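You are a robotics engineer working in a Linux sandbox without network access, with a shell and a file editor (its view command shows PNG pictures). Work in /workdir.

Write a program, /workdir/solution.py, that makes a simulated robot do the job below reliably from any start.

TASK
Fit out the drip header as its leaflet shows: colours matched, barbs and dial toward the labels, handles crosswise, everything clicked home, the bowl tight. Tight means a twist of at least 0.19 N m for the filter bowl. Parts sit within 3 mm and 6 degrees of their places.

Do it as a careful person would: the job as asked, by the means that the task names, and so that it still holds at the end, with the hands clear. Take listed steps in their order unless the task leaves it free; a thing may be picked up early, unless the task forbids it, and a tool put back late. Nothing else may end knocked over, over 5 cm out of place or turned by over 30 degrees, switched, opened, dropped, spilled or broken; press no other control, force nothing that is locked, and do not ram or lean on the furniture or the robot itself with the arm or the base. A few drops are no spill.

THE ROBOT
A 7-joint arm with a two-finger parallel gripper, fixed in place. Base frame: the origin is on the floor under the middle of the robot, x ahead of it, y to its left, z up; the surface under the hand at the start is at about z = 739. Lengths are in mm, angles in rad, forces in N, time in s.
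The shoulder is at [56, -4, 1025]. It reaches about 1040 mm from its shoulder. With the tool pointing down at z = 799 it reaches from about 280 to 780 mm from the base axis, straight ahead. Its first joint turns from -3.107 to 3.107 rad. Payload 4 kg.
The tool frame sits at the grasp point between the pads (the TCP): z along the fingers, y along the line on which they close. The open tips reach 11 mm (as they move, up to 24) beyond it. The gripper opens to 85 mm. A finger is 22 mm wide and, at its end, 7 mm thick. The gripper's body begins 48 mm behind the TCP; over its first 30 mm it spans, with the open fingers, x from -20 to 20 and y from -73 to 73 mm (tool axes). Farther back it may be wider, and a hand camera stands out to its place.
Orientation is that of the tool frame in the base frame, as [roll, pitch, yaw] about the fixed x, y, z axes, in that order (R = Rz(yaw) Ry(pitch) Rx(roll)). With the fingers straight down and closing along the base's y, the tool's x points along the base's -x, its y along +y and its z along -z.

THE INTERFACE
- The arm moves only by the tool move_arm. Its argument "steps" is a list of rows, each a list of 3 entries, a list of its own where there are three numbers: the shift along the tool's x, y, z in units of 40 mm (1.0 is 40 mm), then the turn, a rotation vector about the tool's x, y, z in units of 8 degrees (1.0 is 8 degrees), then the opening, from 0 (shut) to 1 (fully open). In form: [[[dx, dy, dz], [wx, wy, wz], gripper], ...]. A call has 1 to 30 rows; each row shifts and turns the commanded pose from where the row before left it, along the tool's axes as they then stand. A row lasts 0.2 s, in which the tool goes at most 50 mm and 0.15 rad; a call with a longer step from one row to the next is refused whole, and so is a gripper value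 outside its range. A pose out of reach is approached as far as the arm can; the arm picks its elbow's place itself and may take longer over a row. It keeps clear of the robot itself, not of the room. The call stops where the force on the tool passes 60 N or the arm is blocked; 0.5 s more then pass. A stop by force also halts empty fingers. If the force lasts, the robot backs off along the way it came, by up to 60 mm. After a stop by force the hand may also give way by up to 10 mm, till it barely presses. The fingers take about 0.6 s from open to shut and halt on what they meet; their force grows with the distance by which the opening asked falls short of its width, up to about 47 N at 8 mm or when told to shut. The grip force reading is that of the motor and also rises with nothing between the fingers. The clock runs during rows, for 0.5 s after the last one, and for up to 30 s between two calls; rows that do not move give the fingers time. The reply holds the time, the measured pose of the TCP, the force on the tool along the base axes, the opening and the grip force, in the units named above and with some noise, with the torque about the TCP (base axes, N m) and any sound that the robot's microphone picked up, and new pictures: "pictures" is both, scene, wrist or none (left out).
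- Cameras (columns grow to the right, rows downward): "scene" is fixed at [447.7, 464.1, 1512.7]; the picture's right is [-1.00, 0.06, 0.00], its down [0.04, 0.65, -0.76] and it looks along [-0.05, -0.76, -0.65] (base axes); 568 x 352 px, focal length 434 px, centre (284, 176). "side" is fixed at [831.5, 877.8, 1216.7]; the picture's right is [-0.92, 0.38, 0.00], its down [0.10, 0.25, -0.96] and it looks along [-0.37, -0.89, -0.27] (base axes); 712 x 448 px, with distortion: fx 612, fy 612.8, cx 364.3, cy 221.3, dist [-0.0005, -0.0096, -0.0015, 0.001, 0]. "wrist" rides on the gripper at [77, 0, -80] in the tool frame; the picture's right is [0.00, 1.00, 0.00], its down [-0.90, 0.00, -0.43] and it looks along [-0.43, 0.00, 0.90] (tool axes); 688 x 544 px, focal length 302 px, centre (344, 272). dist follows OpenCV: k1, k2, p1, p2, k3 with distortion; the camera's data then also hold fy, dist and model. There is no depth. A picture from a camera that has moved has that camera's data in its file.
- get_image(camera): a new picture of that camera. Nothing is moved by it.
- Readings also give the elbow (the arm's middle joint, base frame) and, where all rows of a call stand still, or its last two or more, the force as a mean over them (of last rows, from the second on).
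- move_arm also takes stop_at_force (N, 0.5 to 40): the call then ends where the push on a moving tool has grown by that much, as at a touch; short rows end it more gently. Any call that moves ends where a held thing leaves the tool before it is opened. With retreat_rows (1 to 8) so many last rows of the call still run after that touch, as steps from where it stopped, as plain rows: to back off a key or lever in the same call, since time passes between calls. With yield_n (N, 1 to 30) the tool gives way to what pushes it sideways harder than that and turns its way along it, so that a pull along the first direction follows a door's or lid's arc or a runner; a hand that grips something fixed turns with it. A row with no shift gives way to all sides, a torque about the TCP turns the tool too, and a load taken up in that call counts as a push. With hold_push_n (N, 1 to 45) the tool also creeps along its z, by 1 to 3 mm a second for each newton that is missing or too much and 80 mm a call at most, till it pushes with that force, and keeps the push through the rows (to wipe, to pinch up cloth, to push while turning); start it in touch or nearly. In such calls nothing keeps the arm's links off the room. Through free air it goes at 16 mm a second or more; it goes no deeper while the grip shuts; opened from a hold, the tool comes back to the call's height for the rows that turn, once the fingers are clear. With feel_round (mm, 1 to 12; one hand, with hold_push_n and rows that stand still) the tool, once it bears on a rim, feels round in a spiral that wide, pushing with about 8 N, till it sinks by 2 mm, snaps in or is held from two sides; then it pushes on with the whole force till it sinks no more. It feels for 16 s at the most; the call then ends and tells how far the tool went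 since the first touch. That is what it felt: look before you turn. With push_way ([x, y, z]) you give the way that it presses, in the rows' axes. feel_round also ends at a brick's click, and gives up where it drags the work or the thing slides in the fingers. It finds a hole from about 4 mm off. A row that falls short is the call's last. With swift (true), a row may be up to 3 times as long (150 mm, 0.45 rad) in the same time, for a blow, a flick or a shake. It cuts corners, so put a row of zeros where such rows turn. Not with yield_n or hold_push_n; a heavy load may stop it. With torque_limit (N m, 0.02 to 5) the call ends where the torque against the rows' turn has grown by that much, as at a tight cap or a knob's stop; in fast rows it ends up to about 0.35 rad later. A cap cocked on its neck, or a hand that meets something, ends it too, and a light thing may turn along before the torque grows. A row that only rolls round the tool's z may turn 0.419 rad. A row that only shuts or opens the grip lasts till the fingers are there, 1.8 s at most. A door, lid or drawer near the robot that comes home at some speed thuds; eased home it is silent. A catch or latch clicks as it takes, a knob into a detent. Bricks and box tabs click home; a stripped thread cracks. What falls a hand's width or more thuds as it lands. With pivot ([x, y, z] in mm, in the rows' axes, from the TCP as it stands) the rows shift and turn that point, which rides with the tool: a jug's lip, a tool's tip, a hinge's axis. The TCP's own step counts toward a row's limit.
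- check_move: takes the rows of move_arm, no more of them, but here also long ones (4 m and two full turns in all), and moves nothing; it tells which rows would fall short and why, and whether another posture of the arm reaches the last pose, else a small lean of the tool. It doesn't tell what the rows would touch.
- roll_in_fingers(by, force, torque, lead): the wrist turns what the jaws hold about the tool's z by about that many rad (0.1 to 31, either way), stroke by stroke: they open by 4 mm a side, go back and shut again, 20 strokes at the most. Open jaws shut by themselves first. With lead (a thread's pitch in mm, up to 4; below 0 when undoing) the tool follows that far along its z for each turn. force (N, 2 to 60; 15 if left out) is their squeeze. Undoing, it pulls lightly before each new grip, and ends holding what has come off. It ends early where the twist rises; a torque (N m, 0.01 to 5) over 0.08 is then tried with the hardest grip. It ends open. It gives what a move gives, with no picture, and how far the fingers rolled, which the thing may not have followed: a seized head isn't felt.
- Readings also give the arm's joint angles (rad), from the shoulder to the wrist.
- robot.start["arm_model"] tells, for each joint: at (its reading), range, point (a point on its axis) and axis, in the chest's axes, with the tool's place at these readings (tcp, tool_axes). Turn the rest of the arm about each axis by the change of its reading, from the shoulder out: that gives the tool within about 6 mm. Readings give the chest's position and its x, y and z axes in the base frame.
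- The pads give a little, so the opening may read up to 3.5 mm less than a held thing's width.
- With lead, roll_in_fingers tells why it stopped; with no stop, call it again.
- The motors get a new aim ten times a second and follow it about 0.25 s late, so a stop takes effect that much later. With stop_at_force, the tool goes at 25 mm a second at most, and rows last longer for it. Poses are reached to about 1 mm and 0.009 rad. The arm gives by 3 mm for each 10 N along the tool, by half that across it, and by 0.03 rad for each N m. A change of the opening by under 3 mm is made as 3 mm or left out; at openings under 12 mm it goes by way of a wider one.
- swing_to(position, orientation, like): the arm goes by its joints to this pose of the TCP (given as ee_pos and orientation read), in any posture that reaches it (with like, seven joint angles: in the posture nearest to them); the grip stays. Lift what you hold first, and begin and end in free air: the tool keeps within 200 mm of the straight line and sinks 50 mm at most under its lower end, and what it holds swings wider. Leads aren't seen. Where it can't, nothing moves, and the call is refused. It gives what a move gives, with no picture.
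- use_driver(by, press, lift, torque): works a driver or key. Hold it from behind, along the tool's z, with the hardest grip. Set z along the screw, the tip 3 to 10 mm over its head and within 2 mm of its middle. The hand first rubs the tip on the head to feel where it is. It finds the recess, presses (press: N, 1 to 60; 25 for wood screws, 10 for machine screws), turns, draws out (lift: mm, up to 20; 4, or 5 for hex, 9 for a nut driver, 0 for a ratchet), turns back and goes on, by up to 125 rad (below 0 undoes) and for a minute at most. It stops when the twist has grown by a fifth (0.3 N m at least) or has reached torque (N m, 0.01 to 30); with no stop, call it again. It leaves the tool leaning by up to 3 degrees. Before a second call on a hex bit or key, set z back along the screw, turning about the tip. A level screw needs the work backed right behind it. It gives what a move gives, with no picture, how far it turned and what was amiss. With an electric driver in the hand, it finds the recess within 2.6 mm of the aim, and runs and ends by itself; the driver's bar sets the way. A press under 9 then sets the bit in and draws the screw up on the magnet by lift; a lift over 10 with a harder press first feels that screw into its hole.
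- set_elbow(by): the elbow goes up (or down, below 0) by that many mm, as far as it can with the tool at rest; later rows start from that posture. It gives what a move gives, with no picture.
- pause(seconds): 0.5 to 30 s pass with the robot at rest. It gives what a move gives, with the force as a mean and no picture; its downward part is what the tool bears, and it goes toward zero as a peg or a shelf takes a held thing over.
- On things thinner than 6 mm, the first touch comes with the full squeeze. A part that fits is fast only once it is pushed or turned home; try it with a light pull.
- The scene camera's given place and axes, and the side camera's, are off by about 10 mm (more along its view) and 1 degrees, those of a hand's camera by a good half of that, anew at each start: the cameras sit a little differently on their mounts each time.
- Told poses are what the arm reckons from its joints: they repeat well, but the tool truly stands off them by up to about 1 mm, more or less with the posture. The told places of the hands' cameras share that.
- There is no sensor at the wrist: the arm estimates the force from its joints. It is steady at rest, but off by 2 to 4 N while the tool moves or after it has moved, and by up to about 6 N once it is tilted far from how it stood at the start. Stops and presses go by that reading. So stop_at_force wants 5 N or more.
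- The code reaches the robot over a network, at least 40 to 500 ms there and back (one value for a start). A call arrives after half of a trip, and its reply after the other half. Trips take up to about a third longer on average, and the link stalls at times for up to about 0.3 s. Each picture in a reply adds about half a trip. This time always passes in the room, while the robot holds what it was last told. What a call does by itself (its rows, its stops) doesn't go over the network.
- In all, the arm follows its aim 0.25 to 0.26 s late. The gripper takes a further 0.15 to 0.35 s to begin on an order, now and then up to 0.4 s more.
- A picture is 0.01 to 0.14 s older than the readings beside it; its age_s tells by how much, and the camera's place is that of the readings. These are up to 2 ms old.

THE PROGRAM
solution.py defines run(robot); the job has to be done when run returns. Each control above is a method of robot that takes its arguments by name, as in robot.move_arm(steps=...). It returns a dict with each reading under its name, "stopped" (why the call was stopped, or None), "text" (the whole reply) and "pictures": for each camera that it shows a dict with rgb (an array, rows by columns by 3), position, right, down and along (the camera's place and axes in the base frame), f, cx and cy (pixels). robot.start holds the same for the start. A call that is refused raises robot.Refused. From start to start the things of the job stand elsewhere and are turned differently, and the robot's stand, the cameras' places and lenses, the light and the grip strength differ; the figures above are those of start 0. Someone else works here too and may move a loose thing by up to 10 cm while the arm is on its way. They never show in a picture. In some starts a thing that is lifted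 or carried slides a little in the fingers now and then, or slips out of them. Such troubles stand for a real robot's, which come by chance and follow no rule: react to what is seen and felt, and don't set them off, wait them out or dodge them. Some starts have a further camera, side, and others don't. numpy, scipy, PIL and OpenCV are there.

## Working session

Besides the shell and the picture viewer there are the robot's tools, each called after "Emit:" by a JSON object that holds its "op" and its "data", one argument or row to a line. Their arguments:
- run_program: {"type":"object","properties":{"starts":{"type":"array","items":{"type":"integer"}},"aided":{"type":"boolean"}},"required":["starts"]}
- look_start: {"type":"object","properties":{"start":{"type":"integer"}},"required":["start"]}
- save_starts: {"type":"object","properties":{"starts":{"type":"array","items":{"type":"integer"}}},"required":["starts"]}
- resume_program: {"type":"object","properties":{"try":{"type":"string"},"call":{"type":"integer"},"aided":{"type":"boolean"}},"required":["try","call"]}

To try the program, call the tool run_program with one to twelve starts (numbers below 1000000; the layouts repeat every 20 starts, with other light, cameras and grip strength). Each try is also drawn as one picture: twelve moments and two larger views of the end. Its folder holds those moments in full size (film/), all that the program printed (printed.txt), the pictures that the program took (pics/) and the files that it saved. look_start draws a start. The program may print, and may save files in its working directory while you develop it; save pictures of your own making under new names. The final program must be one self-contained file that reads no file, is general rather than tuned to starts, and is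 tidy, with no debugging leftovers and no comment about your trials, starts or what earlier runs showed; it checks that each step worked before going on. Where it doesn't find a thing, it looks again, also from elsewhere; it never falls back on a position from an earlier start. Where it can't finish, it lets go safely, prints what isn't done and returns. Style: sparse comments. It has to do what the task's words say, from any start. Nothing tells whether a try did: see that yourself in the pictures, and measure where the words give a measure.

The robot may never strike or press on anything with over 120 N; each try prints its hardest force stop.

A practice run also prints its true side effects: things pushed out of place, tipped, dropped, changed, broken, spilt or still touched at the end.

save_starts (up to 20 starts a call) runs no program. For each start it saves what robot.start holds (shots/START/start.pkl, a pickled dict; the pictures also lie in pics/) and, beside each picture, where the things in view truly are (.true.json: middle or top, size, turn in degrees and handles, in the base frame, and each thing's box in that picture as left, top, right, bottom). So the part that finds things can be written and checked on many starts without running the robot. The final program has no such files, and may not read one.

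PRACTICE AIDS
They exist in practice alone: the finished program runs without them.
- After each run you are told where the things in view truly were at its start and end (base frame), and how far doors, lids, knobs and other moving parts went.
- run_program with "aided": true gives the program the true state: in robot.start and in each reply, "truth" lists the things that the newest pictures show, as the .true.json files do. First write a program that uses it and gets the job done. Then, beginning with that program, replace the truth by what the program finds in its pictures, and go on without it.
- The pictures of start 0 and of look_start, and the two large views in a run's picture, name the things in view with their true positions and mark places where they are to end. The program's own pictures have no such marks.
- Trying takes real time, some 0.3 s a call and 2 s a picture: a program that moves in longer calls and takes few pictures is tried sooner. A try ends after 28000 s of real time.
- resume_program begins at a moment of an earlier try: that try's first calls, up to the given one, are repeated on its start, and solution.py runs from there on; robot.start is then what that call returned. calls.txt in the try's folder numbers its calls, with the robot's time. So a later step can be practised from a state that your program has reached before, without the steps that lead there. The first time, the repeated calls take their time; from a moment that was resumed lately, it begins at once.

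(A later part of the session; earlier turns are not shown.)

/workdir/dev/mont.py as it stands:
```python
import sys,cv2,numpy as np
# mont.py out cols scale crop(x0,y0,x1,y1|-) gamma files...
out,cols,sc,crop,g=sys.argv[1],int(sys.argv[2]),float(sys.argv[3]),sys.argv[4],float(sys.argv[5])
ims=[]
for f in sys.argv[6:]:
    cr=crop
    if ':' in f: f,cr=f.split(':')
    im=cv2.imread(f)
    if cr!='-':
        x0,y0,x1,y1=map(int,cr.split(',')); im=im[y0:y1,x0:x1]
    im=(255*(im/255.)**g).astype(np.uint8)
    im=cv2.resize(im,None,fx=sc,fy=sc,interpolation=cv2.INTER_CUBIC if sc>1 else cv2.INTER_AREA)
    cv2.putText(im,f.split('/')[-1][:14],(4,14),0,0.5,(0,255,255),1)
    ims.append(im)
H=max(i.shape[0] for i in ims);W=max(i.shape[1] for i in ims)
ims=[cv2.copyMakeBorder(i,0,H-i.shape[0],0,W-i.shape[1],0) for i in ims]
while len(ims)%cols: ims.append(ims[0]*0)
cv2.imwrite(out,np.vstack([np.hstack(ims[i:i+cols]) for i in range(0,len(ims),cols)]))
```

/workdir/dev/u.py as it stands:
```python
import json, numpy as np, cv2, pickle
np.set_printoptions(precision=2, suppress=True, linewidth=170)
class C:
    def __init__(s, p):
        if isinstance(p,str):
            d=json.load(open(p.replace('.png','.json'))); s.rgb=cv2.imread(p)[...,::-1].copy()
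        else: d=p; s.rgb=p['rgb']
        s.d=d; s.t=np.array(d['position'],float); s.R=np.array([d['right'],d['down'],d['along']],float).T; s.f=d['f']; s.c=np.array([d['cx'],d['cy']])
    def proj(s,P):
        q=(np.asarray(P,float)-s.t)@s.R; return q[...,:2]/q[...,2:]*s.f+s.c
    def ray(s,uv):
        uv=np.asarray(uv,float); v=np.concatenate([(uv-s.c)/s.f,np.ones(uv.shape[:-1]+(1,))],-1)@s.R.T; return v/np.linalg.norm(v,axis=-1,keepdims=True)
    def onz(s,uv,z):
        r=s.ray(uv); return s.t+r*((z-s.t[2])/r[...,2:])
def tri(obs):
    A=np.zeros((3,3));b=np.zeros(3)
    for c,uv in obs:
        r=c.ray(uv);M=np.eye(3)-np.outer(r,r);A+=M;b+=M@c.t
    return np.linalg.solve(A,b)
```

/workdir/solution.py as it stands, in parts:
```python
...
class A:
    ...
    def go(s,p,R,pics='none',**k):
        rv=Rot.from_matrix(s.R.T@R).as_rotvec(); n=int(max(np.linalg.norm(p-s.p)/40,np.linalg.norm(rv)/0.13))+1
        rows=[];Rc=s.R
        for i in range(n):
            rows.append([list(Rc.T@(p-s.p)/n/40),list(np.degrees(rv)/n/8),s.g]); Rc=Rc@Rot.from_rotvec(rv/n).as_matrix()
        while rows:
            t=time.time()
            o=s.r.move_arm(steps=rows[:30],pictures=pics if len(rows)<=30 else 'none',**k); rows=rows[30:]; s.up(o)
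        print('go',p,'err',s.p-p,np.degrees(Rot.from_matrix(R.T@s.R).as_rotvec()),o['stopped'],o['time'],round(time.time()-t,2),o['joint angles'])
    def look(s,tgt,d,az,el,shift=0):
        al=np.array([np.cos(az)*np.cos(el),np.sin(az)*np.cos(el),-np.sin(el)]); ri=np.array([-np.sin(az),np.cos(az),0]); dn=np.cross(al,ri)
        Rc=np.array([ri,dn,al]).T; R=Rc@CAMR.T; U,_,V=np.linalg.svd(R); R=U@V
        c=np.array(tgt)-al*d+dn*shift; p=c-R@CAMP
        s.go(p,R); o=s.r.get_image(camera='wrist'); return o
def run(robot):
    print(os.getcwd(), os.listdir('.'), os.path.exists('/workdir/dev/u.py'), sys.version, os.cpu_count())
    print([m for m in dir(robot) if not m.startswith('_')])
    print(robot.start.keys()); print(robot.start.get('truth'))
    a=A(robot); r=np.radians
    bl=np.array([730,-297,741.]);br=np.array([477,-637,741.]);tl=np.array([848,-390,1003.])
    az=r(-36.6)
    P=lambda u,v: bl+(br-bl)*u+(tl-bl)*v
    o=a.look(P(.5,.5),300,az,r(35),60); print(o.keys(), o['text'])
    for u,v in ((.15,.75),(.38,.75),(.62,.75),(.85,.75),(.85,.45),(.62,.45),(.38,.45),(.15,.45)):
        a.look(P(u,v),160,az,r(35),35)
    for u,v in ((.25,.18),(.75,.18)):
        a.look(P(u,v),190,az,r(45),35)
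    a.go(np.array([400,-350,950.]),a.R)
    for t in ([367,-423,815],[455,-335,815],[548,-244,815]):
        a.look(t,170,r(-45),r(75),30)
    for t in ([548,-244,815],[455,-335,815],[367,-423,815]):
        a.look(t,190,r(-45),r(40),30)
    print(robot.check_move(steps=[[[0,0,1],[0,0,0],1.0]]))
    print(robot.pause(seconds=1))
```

View /tmp/m.png

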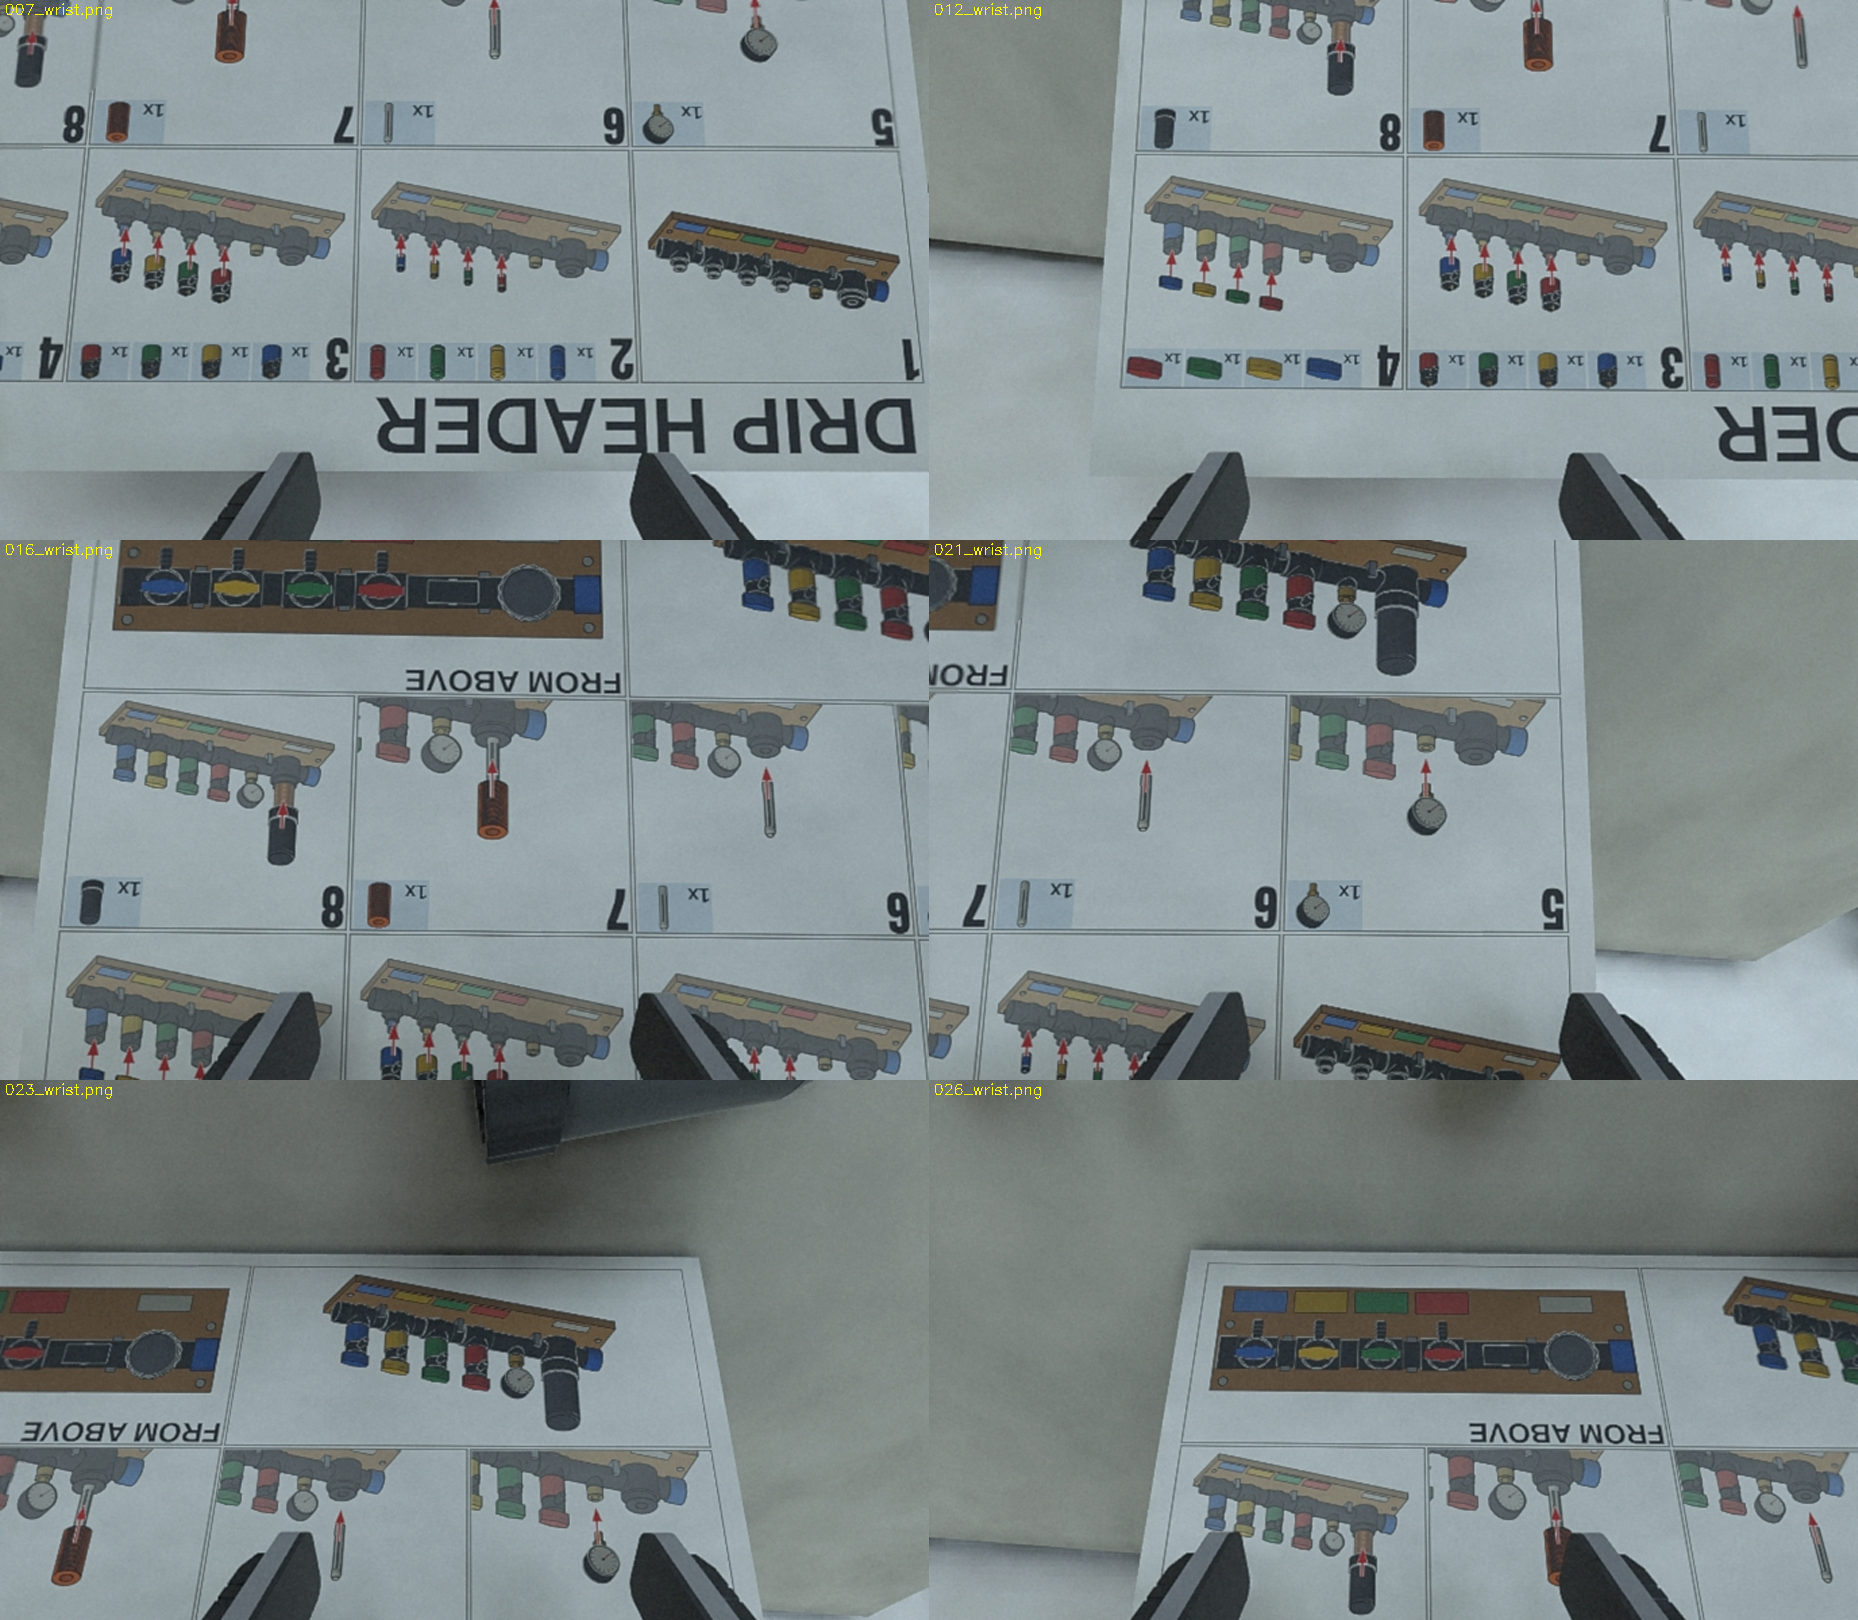

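```bash
cd /workdir && P=runs/002_start0/pics; python3 dev/mont.py /tmp/m.png 2 1.35 0,0,688,400 0.7 $P/029_wrist.png $P/032_wrist.png $P/034_wrist.png $P/037_wrist.png $P/039_wrist.png $P/041_wrist.png
```

```text
(no output)
```

View /tmp/m.png

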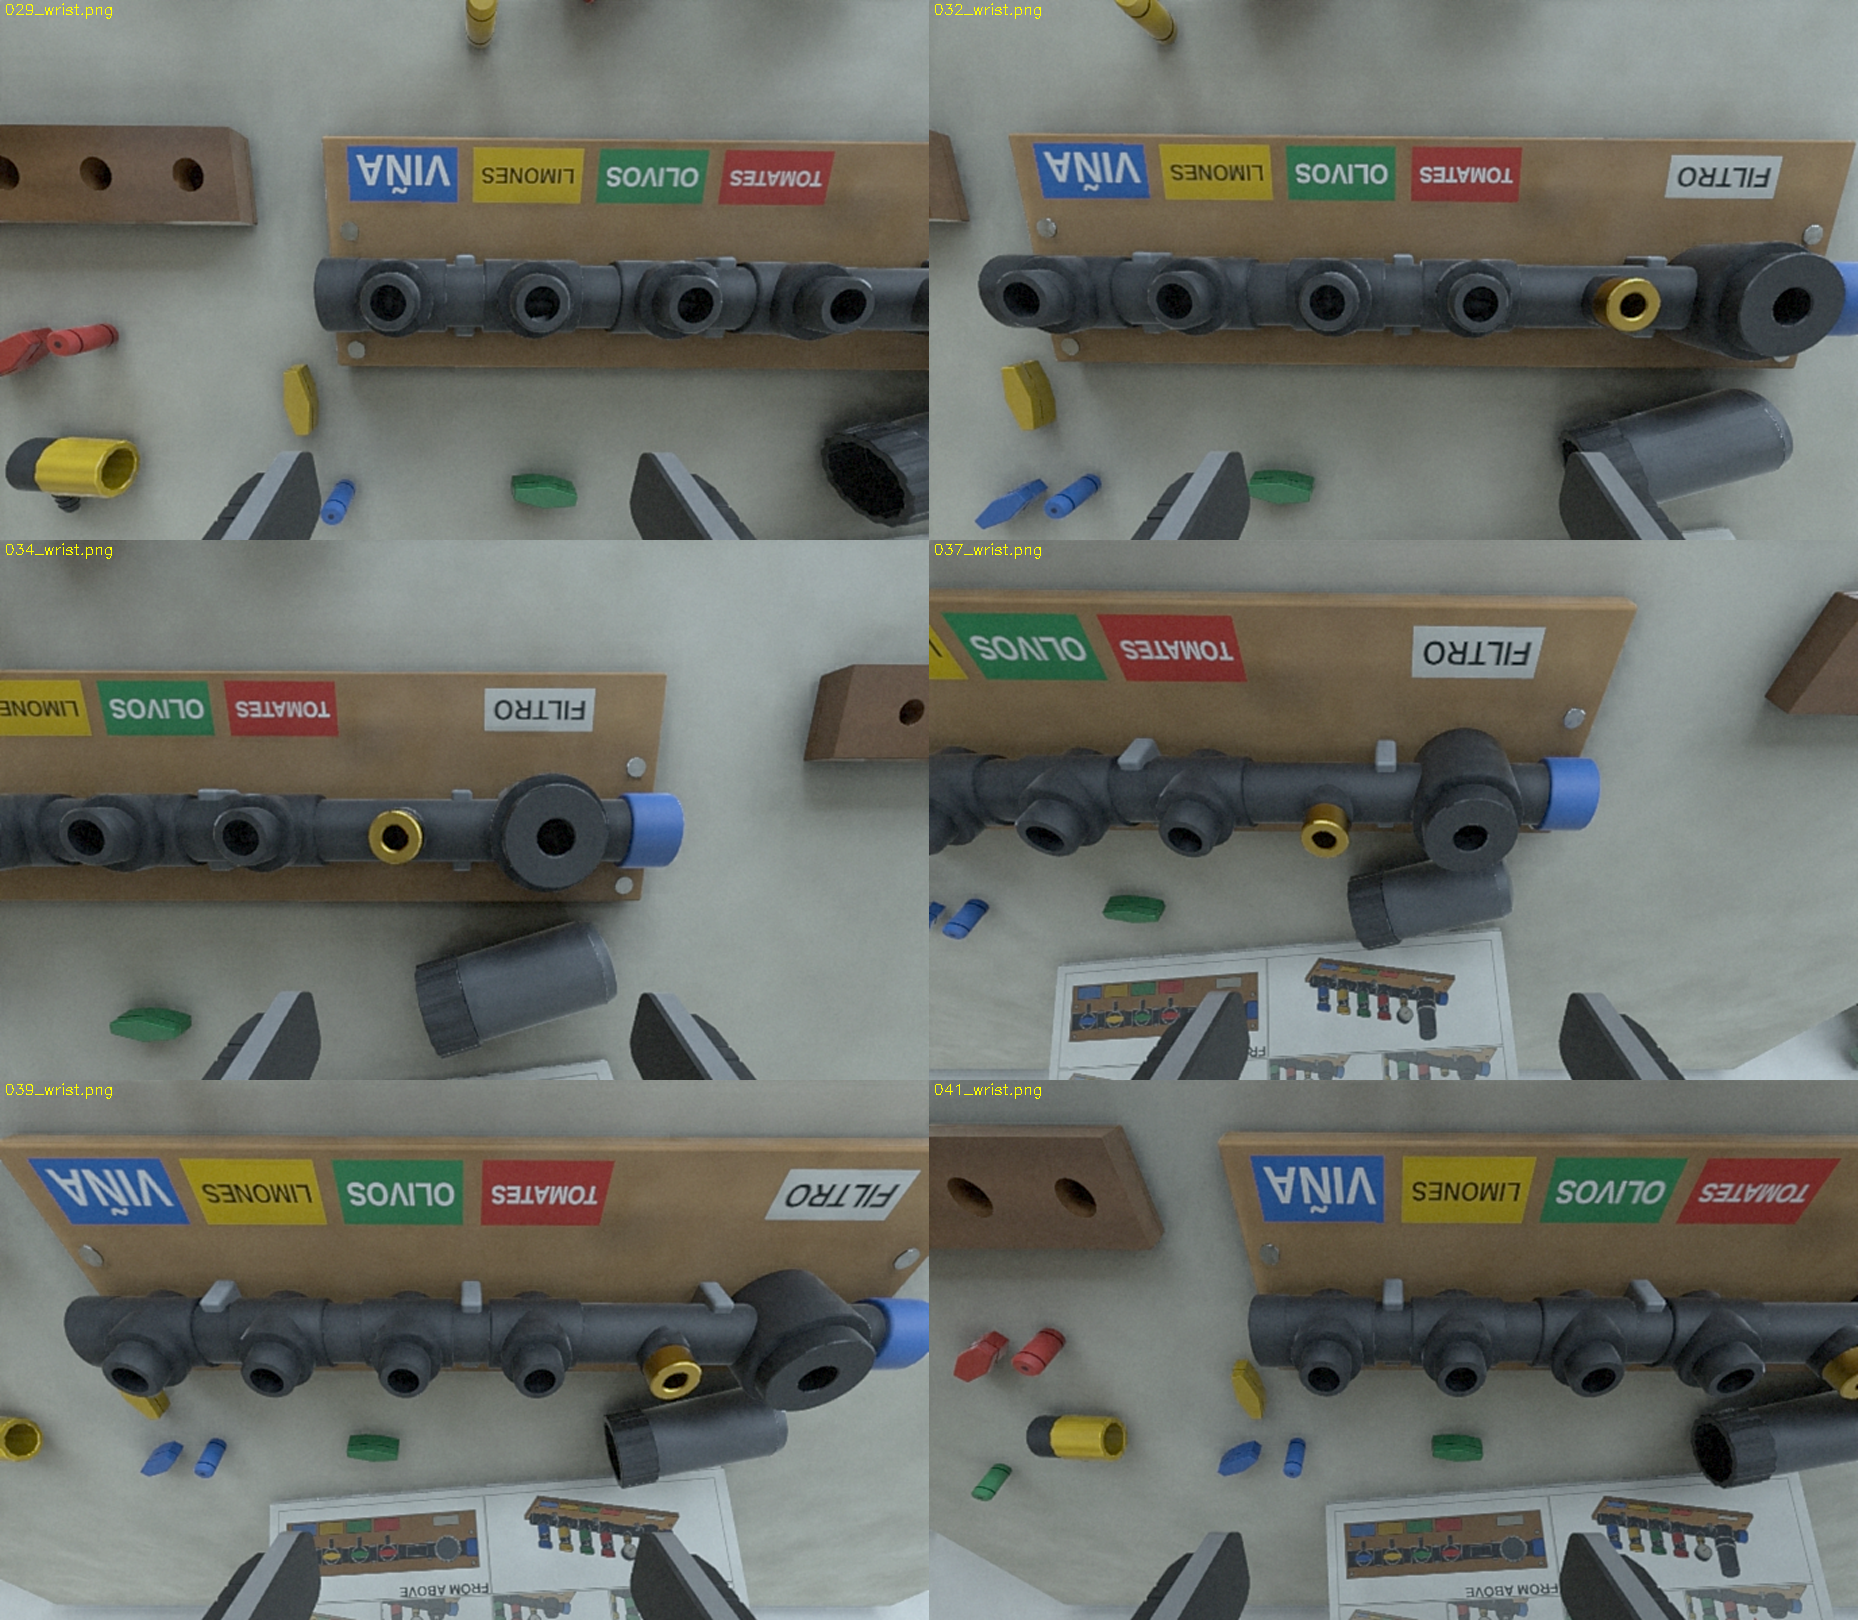

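```bash
cd /workdir && python3 - <<'E'
s=open('solution.py').read()
s=s[:s.index('def run')]
s=s.replace("print('go',p,'err',s.p-p,np.degrees(Rot.from_matrix(R.T@s.R).as_rotvec()),o['stopped'],o['time'],round(time.time()-t,2),o['joint angles'])","s.log.write(f\"go {p} {s.p-p} {o['stopped']} {o['time']} {time.time()%1e4:.1f} {o['joint angles']}\\n\"); s.log.flush()")
s=s.replace("s.g=1.0","s.g=1.0; s.log=open('log.txt','w')")
s+='''
def run(robot):
    a=A(robot); r=np.radians
    T={t['name']:np.array(t['centre']) for t in robot.start['truth']}
    if T['blue line tap'][0]>300: names=['yellow flow cartridge','blue tap handle','blue line tap','filter disc pack']
    else: names=['blue line tap','pressure gauge','filter bowl','filter spine']
    for n in names:
        c=T[n]; az=np.arctan2(c[1],c[0]); d=130 if 'filter' not in n else 170
        if a.p[2]<950: a.go(a.p+[0,0,150],a.R)
        a.look(c+[0,0,130],d,az,r(70),40)
        a.look(c,d+25,az,r(80),20)
        for da in ((0,-90,-180,60) if 'line' in n else (0,-90)):
            if da==60: a.look(c,d+40,az-r(60),r(60),35)
            a.look(c,d,az+r(da),r(40) if abs(da)<100 else r(55),40)
'''
open('solution.py','w').write(s)
E
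```

```text
(no output)
```

Emit:
{"op": "run_program", "data": {
  "starts": [1,6],
  "aided": true
}}

```text
start 1: the program ran to its end; ended at 66 s after 41 calls; force stops 0; side effects: none; picture: runs/003_start1/film.png
truly, at the start (base frame, mm): filter disc pack middle [600.0, 23.0, 771.0], turned 22.0 degrees; red flow cartridge middle [625.0, -240.0, 755.0], turned 67.0 degrees; green flow cartridge middle [401.0, -20.0, 755.0], turned -31.0 degrees; yellow flow cartridge middle [539.0, -379.0, 755.0], turned -82.0 degrees; blue flow cartridge middle [610.0, -284.0, 755.0], turned 95.0 degrees; filter spine middle [512.0, 348.0, 791.0], turned -95.0 degrees; filter bowl middle [611.0, 292.0, 766.0], turned 94.0 degrees; pressure gauge middle [400.0, 424.0, 750.0], turned 84.0 degrees; red line tap middle [596.0, -340.0, 753.0], turned 91.0 degrees; red tap handle middle [562.0, -569.0, 747.0], turned 148.0 degrees; green line tap middle [627.0, -427.0, 753.0], turned -90.0 degrees; green tap handle middle [373.0, -304.0, 747.0], turned 152.0 degrees; yellow line tap middle [613.0, -113.0, 753.0], turned 70.0 degrees; yellow tap handle middle [757.0, -293.0, 747.0], turned 148.0 degrees; blue line tap middle [245.0, -366.0, 753.0], turned -66.0 degrees; blue tap handle middle [521.0, -431.0, 747.0], turned -155.0 degrees
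truly, at the end (base frame, mm): filter disc pack middle [600.0, 23.0, 771.0], turned 22.0 degrees; red flow cartridge middle [625.0, -240.0, 755.0], turned 67.0 degrees; green flow cartridge middle [401.0, -20.0, 755.0], turned -31.0 degrees; yellow flow cartridge middle [539.0, -379.0, 755.0], turned -82.0 degrees; blue flow cartridge middle [610.0, -284.0, 755.0], turned 95.0 degrees; filter spine middle [512.0, 348.0, 791.0], turned -95.0 degrees; filter bowl middle [611.0, 292.0, 766.0], turned 94.0 degrees; pressure gauge middle [400.0, 424.0, 750.0], turned 84.0 degrees; red line tap middle [596.0, -340.0, 753.0], turned 91.0 degrees; red tap handle middle [562.0, -569.0, 747.0], turned 148.0 degrees; green line tap middle [627.0, -427.0, 753.0], turned -90.0 degrees; green tap handle middle [373.0, -304.0, 747.0], turned 152.0 degrees; yellow line tap middle [613.0, -113.0, 753.0], turned 70.0 degrees; yellow tap handle middle [757.0, -293.0, 747.0], turned 148.0 degrees; blue line tap middle [245.0, -366.0, 753.0], turned -66.0 degrees; blue tap handle middle [521.0, -431.0, 747.0], turned -155.0 degrees

start 6: the program ran to its end; ended at 65 s after 41 calls; force stops 0; side effects: none; picture: runs/003_start6/film.png
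truly, at the start (base frame, mm): filter disc pack middle [289.0, 307.0, 771.0], turned 59.0 degrees; red flow cartridge middle [680.0, -309.0, 755.0], turned 98.0 degrees; green flow cartridge middle [760.0, -327.0, 755.0], turned 15.0 degrees; yellow flow cartridge middle [477.0, -526.0, 755.0], turned 172.0 degrees; blue flow cartridge middle [589.0, -44.0, 755.0], turned -4.0 degrees; filter spine middle [482.0, 379.0, 791.0], turned -103.0 degrees; filter bowl middle [698.0, 256.0, 766.0], turned -112.0 degrees; pressure gauge middle [537.0, 476.0, 750.0], turned 69.0 degrees; red line tap middle [579.0, -167.0, 757.0], turned 0.0 degrees; red tap handle middle [653.0, -180.0, 747.0], turned -110.0 degrees; green line tap middle [572.0, -286.0, 753.0], turned 155.0 degrees; green tap handle middle [656.0, -19.0, 747.0], turned 159.0 degrees; yellow line tap middle [400.0, -52.0, 758.0], turned -140.0 degrees; yellow tap handle middle [597.0, -92.0, 747.0], turned 94.0 degrees; blue line tap middle [368.0, -458.0, 753.0], turned 46.0 degrees; blue tap handle middle [569.0, -422.0, 747.0], turned -142.0 degrees
truly, at the end (base frame, mm): filter disc pack middle [289.0, 307.0, 771.0], turned 59.0 degrees; red flow cartridge middle [680.0, -309.0, 755.0], turned 98.0 degrees; green flow cartridge middle [760.0, -327.0, 755.0], turned 15.0 degrees; yellow flow cartridge middle [477.0, -526.0, 755.0], turned 172.0 degrees; blue flow cartridge middle [589.0, -44.0, 755.0], turned -4.0 degrees; filter spine middle [482.0, 379.0, 791.0], turned -103.0 degrees; filter bowl middle [698.0, 256.0, 766.0], turned -112.0 degrees; pressure gauge middle [537.0, 476.0, 750.0], turned 69.0 degrees; red line tap middle [579.0, -167.0, 757.0], turned 0.0 degrees; red tap handle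 middle [653.0, -180.0, 747.0], turned -110.0 degrees; green line tap middle [572.0, -286.0, 753.0], turned 155.0 degrees; green tap handle middle [656.0, -19.0, 747.0], turned 159.0 degrees; yellow line tap middle [400.0, -52.0, 758.0], turned -140.0 degrees; yellow tap handle middle [597.0, -92.0, 747.0], turned 94.0 degrees; blue line tap middle [368.0, -458.0, 753.0], turned 46.0 degrees; blue tap handle middle [569.0, -422.0, 747.0], turned -142.0 degrees
```

```bash
cd /workdir; for d in runs/00[3-9]*; do echo $d; cut -c1-130 $d/log.txt | sed -n '1p;2p;$p'; ls $d/pics | grep png | tr '\n' ' '; done
```

```text
runs/003_start1
go [ 279.5  -417.53  931.76] [0.5  0.83 0.64] None 4.0 7903.2 [-1.494, 0.66, -0.707, 1.473, 0.419, 1.265, 2.89]
go [ 270.31 -403.81  811.4 ] [-1.61 -0.59 -1.2 ] None 6.3 7910.6 [-1.414, 0.902, -0.607, 1.475, 0.485, 1.208, 2.845]
go [511.26 349.09 889.95] [ 0.04 -0.29 -0.35] None 66.2 8064.1 [0.435, 1.082, -1.094, 1.173, 1.21, 1.693, 0.737]
000_scene.png 000_side.png 000_wrist.png 002_wrist.png 005_wrist.png 007_wrist.png 010_wrist.png 012_wrist.png 015_wrist.png 018_wrist.png 022_wrist.png 024_wrist.png 026_wrist.png 029_wrist.png 033_wrist.png 036_wrist.png 038_wrist.png 041_wrist.png 045_wrist.png 047_wrist.png 049_wrist.png 052_wrist.png runs/003_start6
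go [ 518.66 -571.94  933.76] [-11.86  82.64  13.04] None 5.0 7905.8 [-0.939, 1.232, -1.299, 0.274, 1.203, 1.911, 3.061]
go [ 507.57 -559.71  813.4 ] [ -1.97  65.61 123.6 ] None 8.0 7914.0 [-0.915, 1.304, -1.812, 0.23, 1.733, 1.983, 3.065]
go [288.04 307.9  869.95] [ 0.36  0.8  -0.75] None 64.5 8066.9 [0.614, 0.766, -0.979, 1.874, 0.962, 1.337, 0.347]
000_scene.png 000_side.png 000_wrist.png 003_wrist.png 005_wrist.png 008_wrist.png 010_wrist.png 014_wrist.png 016_wrist.png 019_wrist.png 021_wrist.png 025_wrist.png 027_wrist.png 030_wrist.png 032_wrist.png 035_wrist.png 037_wrist.png 040_wrist.png 044_wrist.png 046_wrist.png 048_wrist.png 051_wrist.png 
```

```bash
cd /workdir && P=runs/003_start1/pics; Q=runs/003_start6/pics; python3 dev/mont.py /tmp/m.png 4 1.8 214,80,474,320 0.65 $P/005_wrist.png $P/007_wrist.png $P/010_wrist.png $P/012_wrist.png $P/015_wrist.png $P/018_wrist.png $Q/027_wrist.png $Q/030_wrist.png $Q/032_wrist.png $Q/035_wrist.png $Q/037_wrist.png $Q/040_wrist.png
python3 dev/mont.py /tmp/m2.png 4 1.8 214,60,474,320 0.65 $P/024_wrist.png $P/026_wrist.png $P/029_wrist.png $P/036_wrist.png $P/038_wrist.png $P/041_wrist.png $P/047_wrist.png $P/049_wrist.png $Q/010_wrist.png $Q/016_wrist.png $Q/021_wrist.png $Q/048_wrist.png
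```

```text
(no output)
```

View /tmp/m.png

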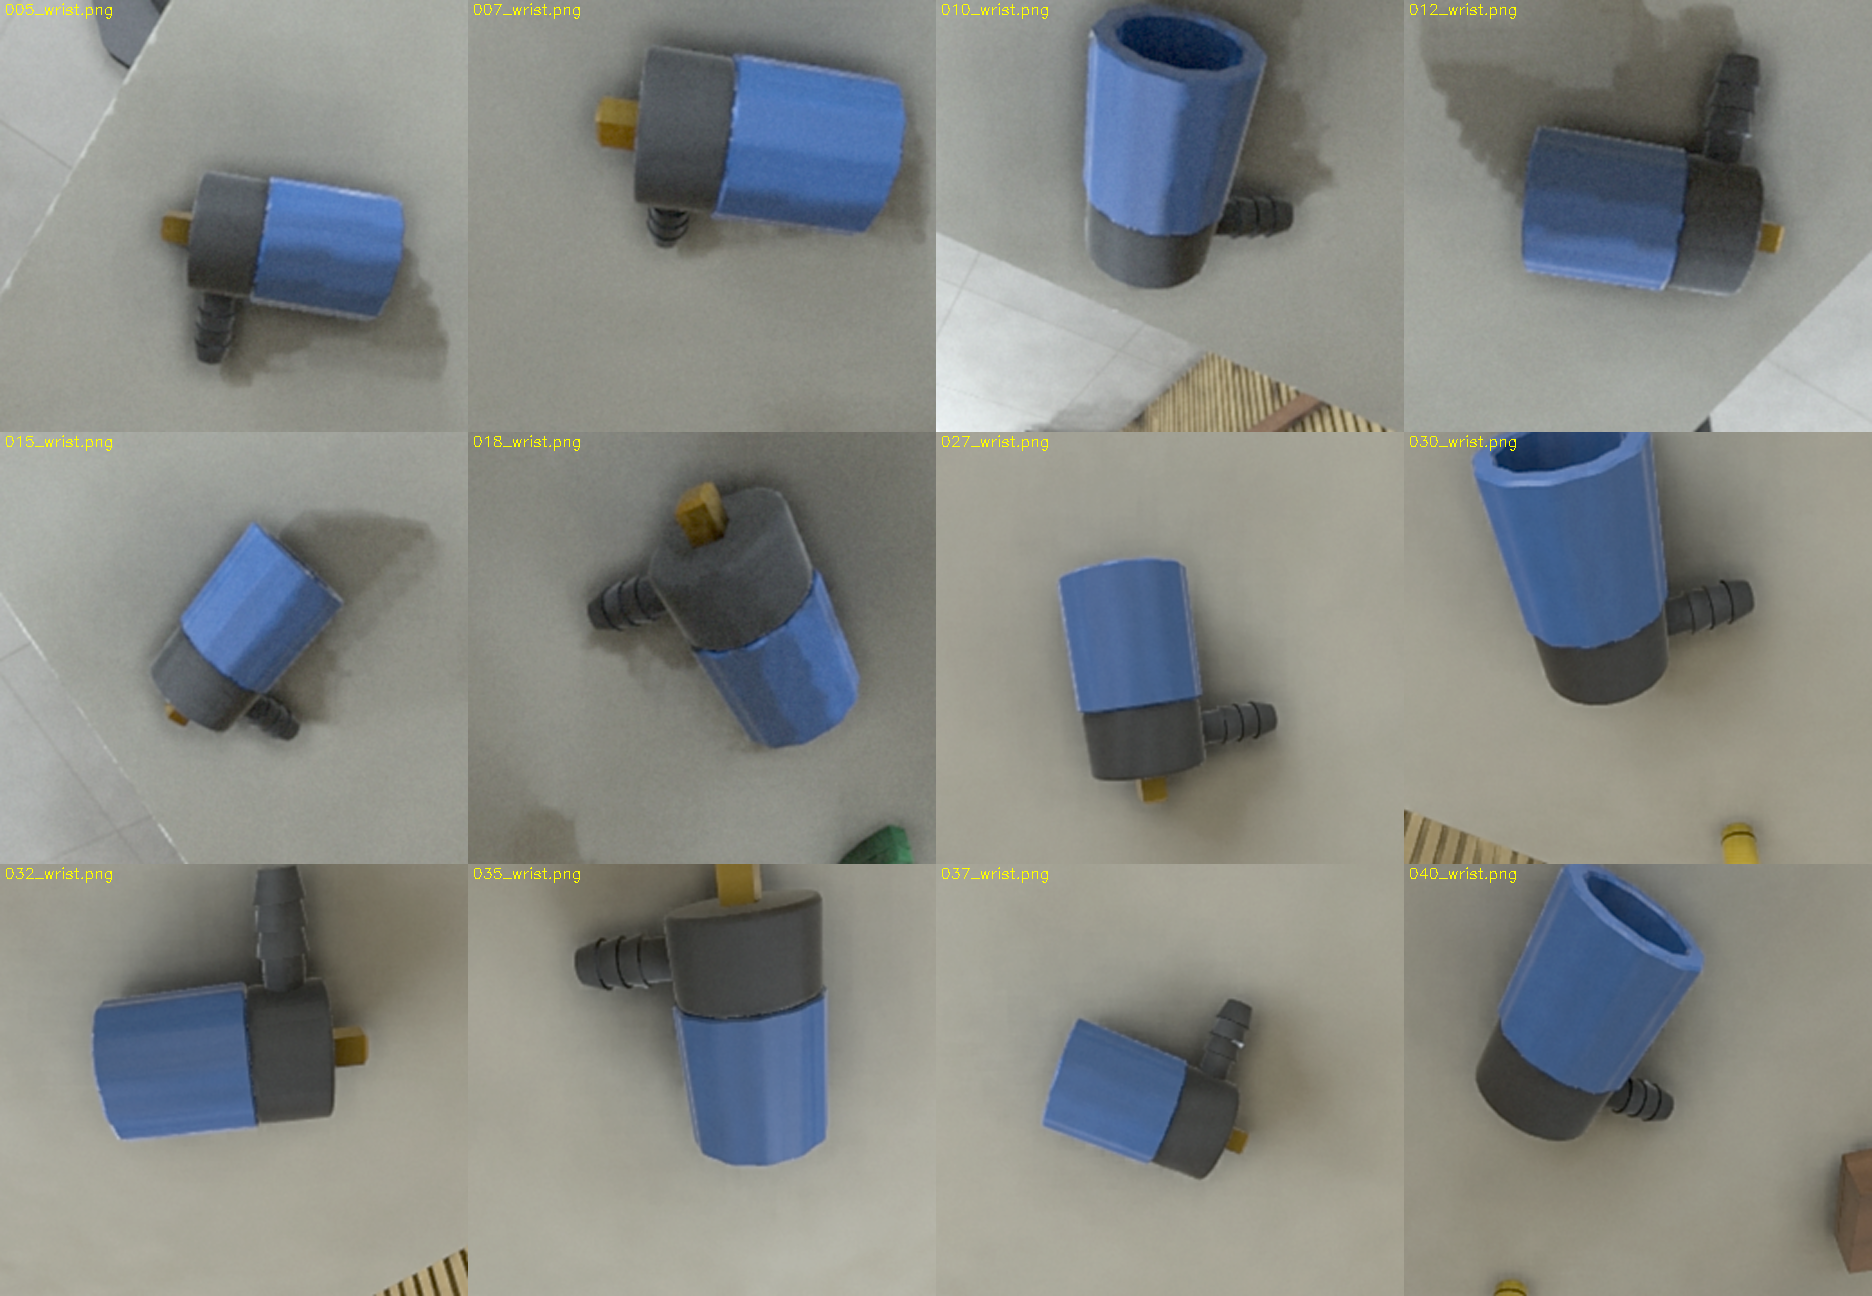

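View /tmp/m2.png

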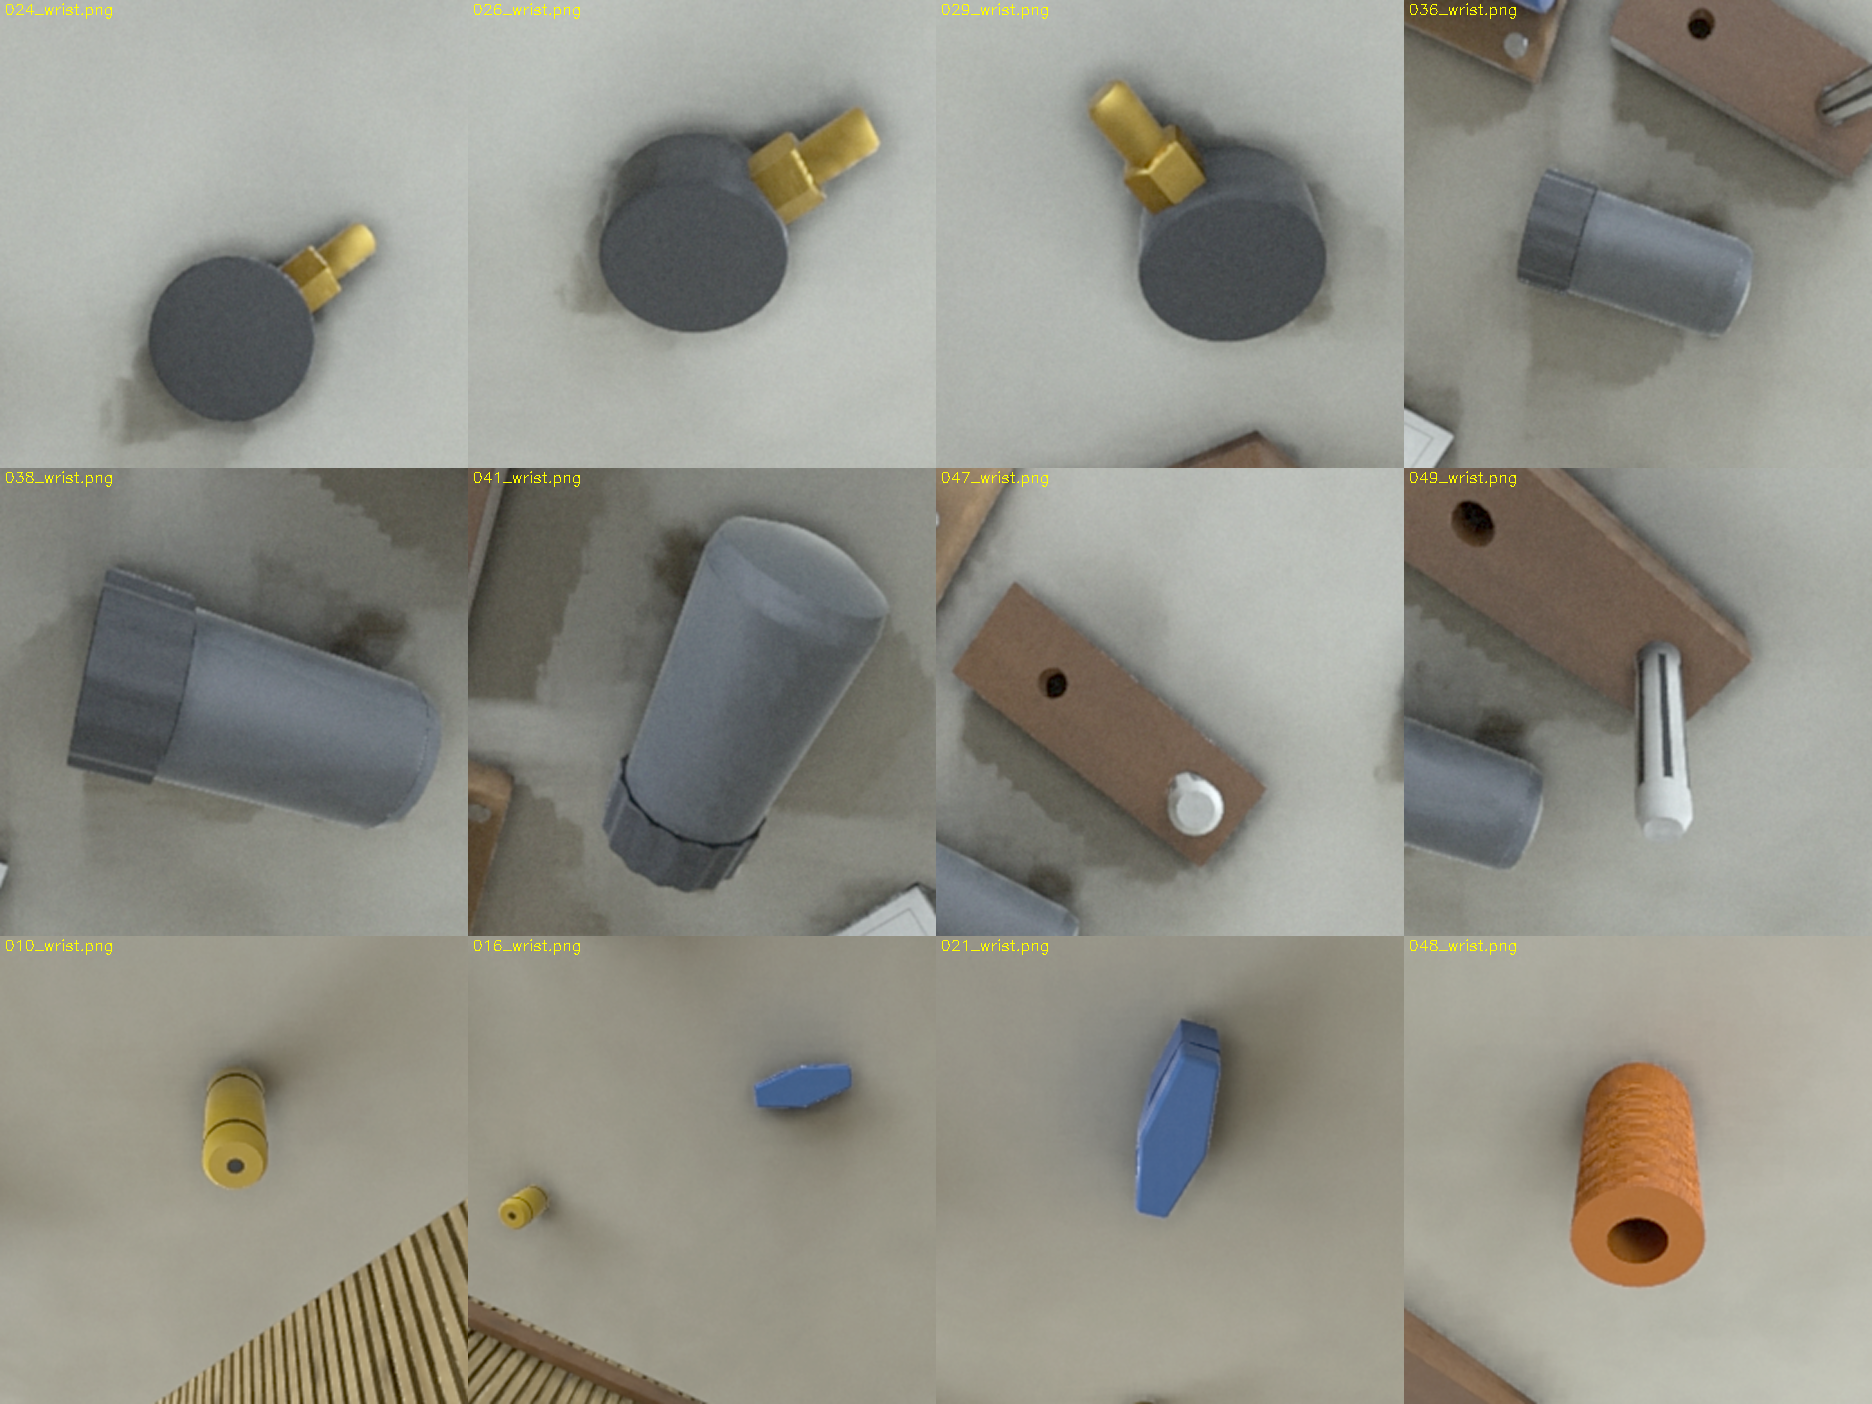

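```bash
cd /workdir
cat > /tmp/e.py <<'E'
import sys; sys.path.insert(0,'/workdir/dev')
from u import *
for s in range(20):
    d=pickle.load(open(f'shots/{s}/start.pkl','rb')); m=d['arm_model']
    T={}
    for c in ('scene','side','wrist'):
        for t in json.load(open(f'shots/{s}/pics/000_{c}.true.json'))['things']: T[t['name']]=t
    b=np.array(d['chest position'])+m['point'][0]
    r={n:np.hypot(*(np.array(t['centre'])-b)[:2]) for n,t in T.items()}
    far=sorted(r.items(),key=lambda x:-x[1])
    print(s,d['chest position'],m['point'][0],np.round(m['at'],2),[(n[:12],int(v)) for n,v in far[:2]+far[-1:]])
E
python3 /tmp/e.py
```

```text
0 [0.0, 0.1, 1024.7] [60.0, 0.0, -128.4] [-0.82  0.32  0.01  1.5  -0.    1.32 -2.31] [('green flow c', 807), ('yellow line ', 713), ('filter disc ', 315)]
1 [0.0, -0.1, 1024.9] [60.0, 0.0, -128.4] [-0.63  0.43 -1.11  1.57  0.39  1.39  2.63] [('red tap hand', 758), ('yellow tap h', 756), ('green flow c', 341)]
2 [-0.0, 0.0, 1024.9] [60.0, 0.0, -128.4] [-0.56  0.27  0.2   1.62 -0.06  1.26 -2.37] [('yellow line ', 821), ('red line tap', 796), ('blue tap han', 334)]
3 [0.1, -0.1, 1024.8] [60.0, 0.0, -128.4] [ 0.2   0.51  0.77  1.41 -0.35  1.36 -2.56] [('yellow tap h', 885), ('green line t', 777), ('filter bowl', 403)]
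4 [0.0, -0.1, 1024.9] [60.0, 0.0, -128.4] [ 0.31  0.46  0.83  1.48 -0.34  1.36 -2.6 ] [('yellow line ', 758), ('red tap hand', 703), ('green tap ha', 255)]
5 [-0.1, -0.1, 1024.7] [60.0, 0.0, -128.4] [-1.14  0.19  0.02  1.55 -0.    1.4  -1.97] [('yellow tap h', 845), ('green line t', 742), ('blue flow ca', 285)]
6 [0.1, 0.0, 1024.8] [60.0, 0.0, -128.4] [-0.19  0.3  -0.81  1.57  0.22  1.37  2.49] [('green flow c', 772), ('red flow car', 692), ('yellow line ', 343)]
7 [0.0, 0.1, 1024.7] [60.0, 0.0, -128.4] [-1.53  0.14  0.02  1.55 -0.    1.46 -1.6 ] [('yellow flow ', 826), ('blue line ta', 774), ('yellow tap h', 364)]
8 [0.0, 0.2, 1024.7] [60.0, 0.0, -128.4] [-0.69  0.58 -1.4   1.37  0.58  1.65  2.51] [('red tap hand', 756), ('blue line ta', 719), ('blue tap han', 340)]
9 [-0.0, -0.0, 1024.7] [60.0, 0.0, -128.4] [-0.84  0.25  0.03  1.42 -0.01  1.47 -2.27] [('yellow line ', 831), ('red flow car', 822), ('pressure gau', 381)]
10 [0.2, 0.0, 1024.8] [60.0, 0.0, -128.4] [ 2.22 -0.89  1.34  1.67  0.86  1.68  2.27] [('filter spine', 796), ('filter bowl', 750), ('red line tap', 318)]
11 [0.0, 0.0, 1024.6] [60.0, 0.0, -128.4] [-0.58  0.26  0.42  1.39 -0.1   1.51 -2.15] [('filter bowl', 812), ('green line t', 748), ('yellow flow ', 327)]
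12 [-0.2, -0.0, 1024.9] [60.0, 0.0, -128.4] [ 2.06 -0.74  1.4   1.53  0.73  1.71  2.55] [('green line t', 776), ('red line tap', 765), ('filter disc ', 305)]
13 [-0.0, 0.0, 1024.8] [60.0, 0.0, -128.4] [ 0.25  0.41  0.85  1.46 -0.31  1.41 -2.53] [('red line tap', 751), ('red tap hand', 747), ('red flow car', 268)]
14 [-0.1, -0.0, 1024.9] [60.0, 0.0, -128.4] [ 2.17 -0.77  1.41  1.6   0.76  1.66  2.41] [('green tap ha', 877), ('blue tap han', 698), ('green line t', 407)]
15 [0.0, -0.0, 1024.8] [60.0, 0.0, -128.4] [ 0.56  0.46 -0.16  1.26  0.07  1.42  2.43] [('filter bowl', 789), ('yellow flow ', 772), ('red line tap', 252)]
16 [0.0, 0.1, 1024.9] [60.0, 0.0, -128.4] [-0.16  0.47  0.61  1.27 -0.26  1.48 -2.4 ] [('filter bowl', 760), ('yellow flow ', 758), ('green tap ha', 376)]
17 [0.0, -0.0, 1024.9] [60.0, 0.0, -128.4] [-0.07  0.22  0.32  1.5  -0.07  1.44 -2.75] [('yellow flow ', 773), ('filter disc ', 759), ('red line tap', 233)]
18 [-0.1, 0.1, 1025.0] [60.0, 0.0, -128.4] [-0.48  0.58 -1.13  1.39  0.52  1.49  2.51] [('filter disc ', 759), ('yellow flow ', 693), ('red line tap', 255)]
19 [0.1, 0.1, 1024.8] [60.0, 0.0, -128.4] [-0.68  0.39 -1.39  1.48  0.38  1.59  2.45] [('yellow tap h', 709), ('green flow c', 704), ('red tap hand', 228)]
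```

```bash
cd /workdir && python3 dev/mont.py /tmp/m.png 5 0.55 - 1 $(for s in $(seq 0 19); do echo shots/$s/pics/000_wrist.png; done)
```

```text
(no output)
```

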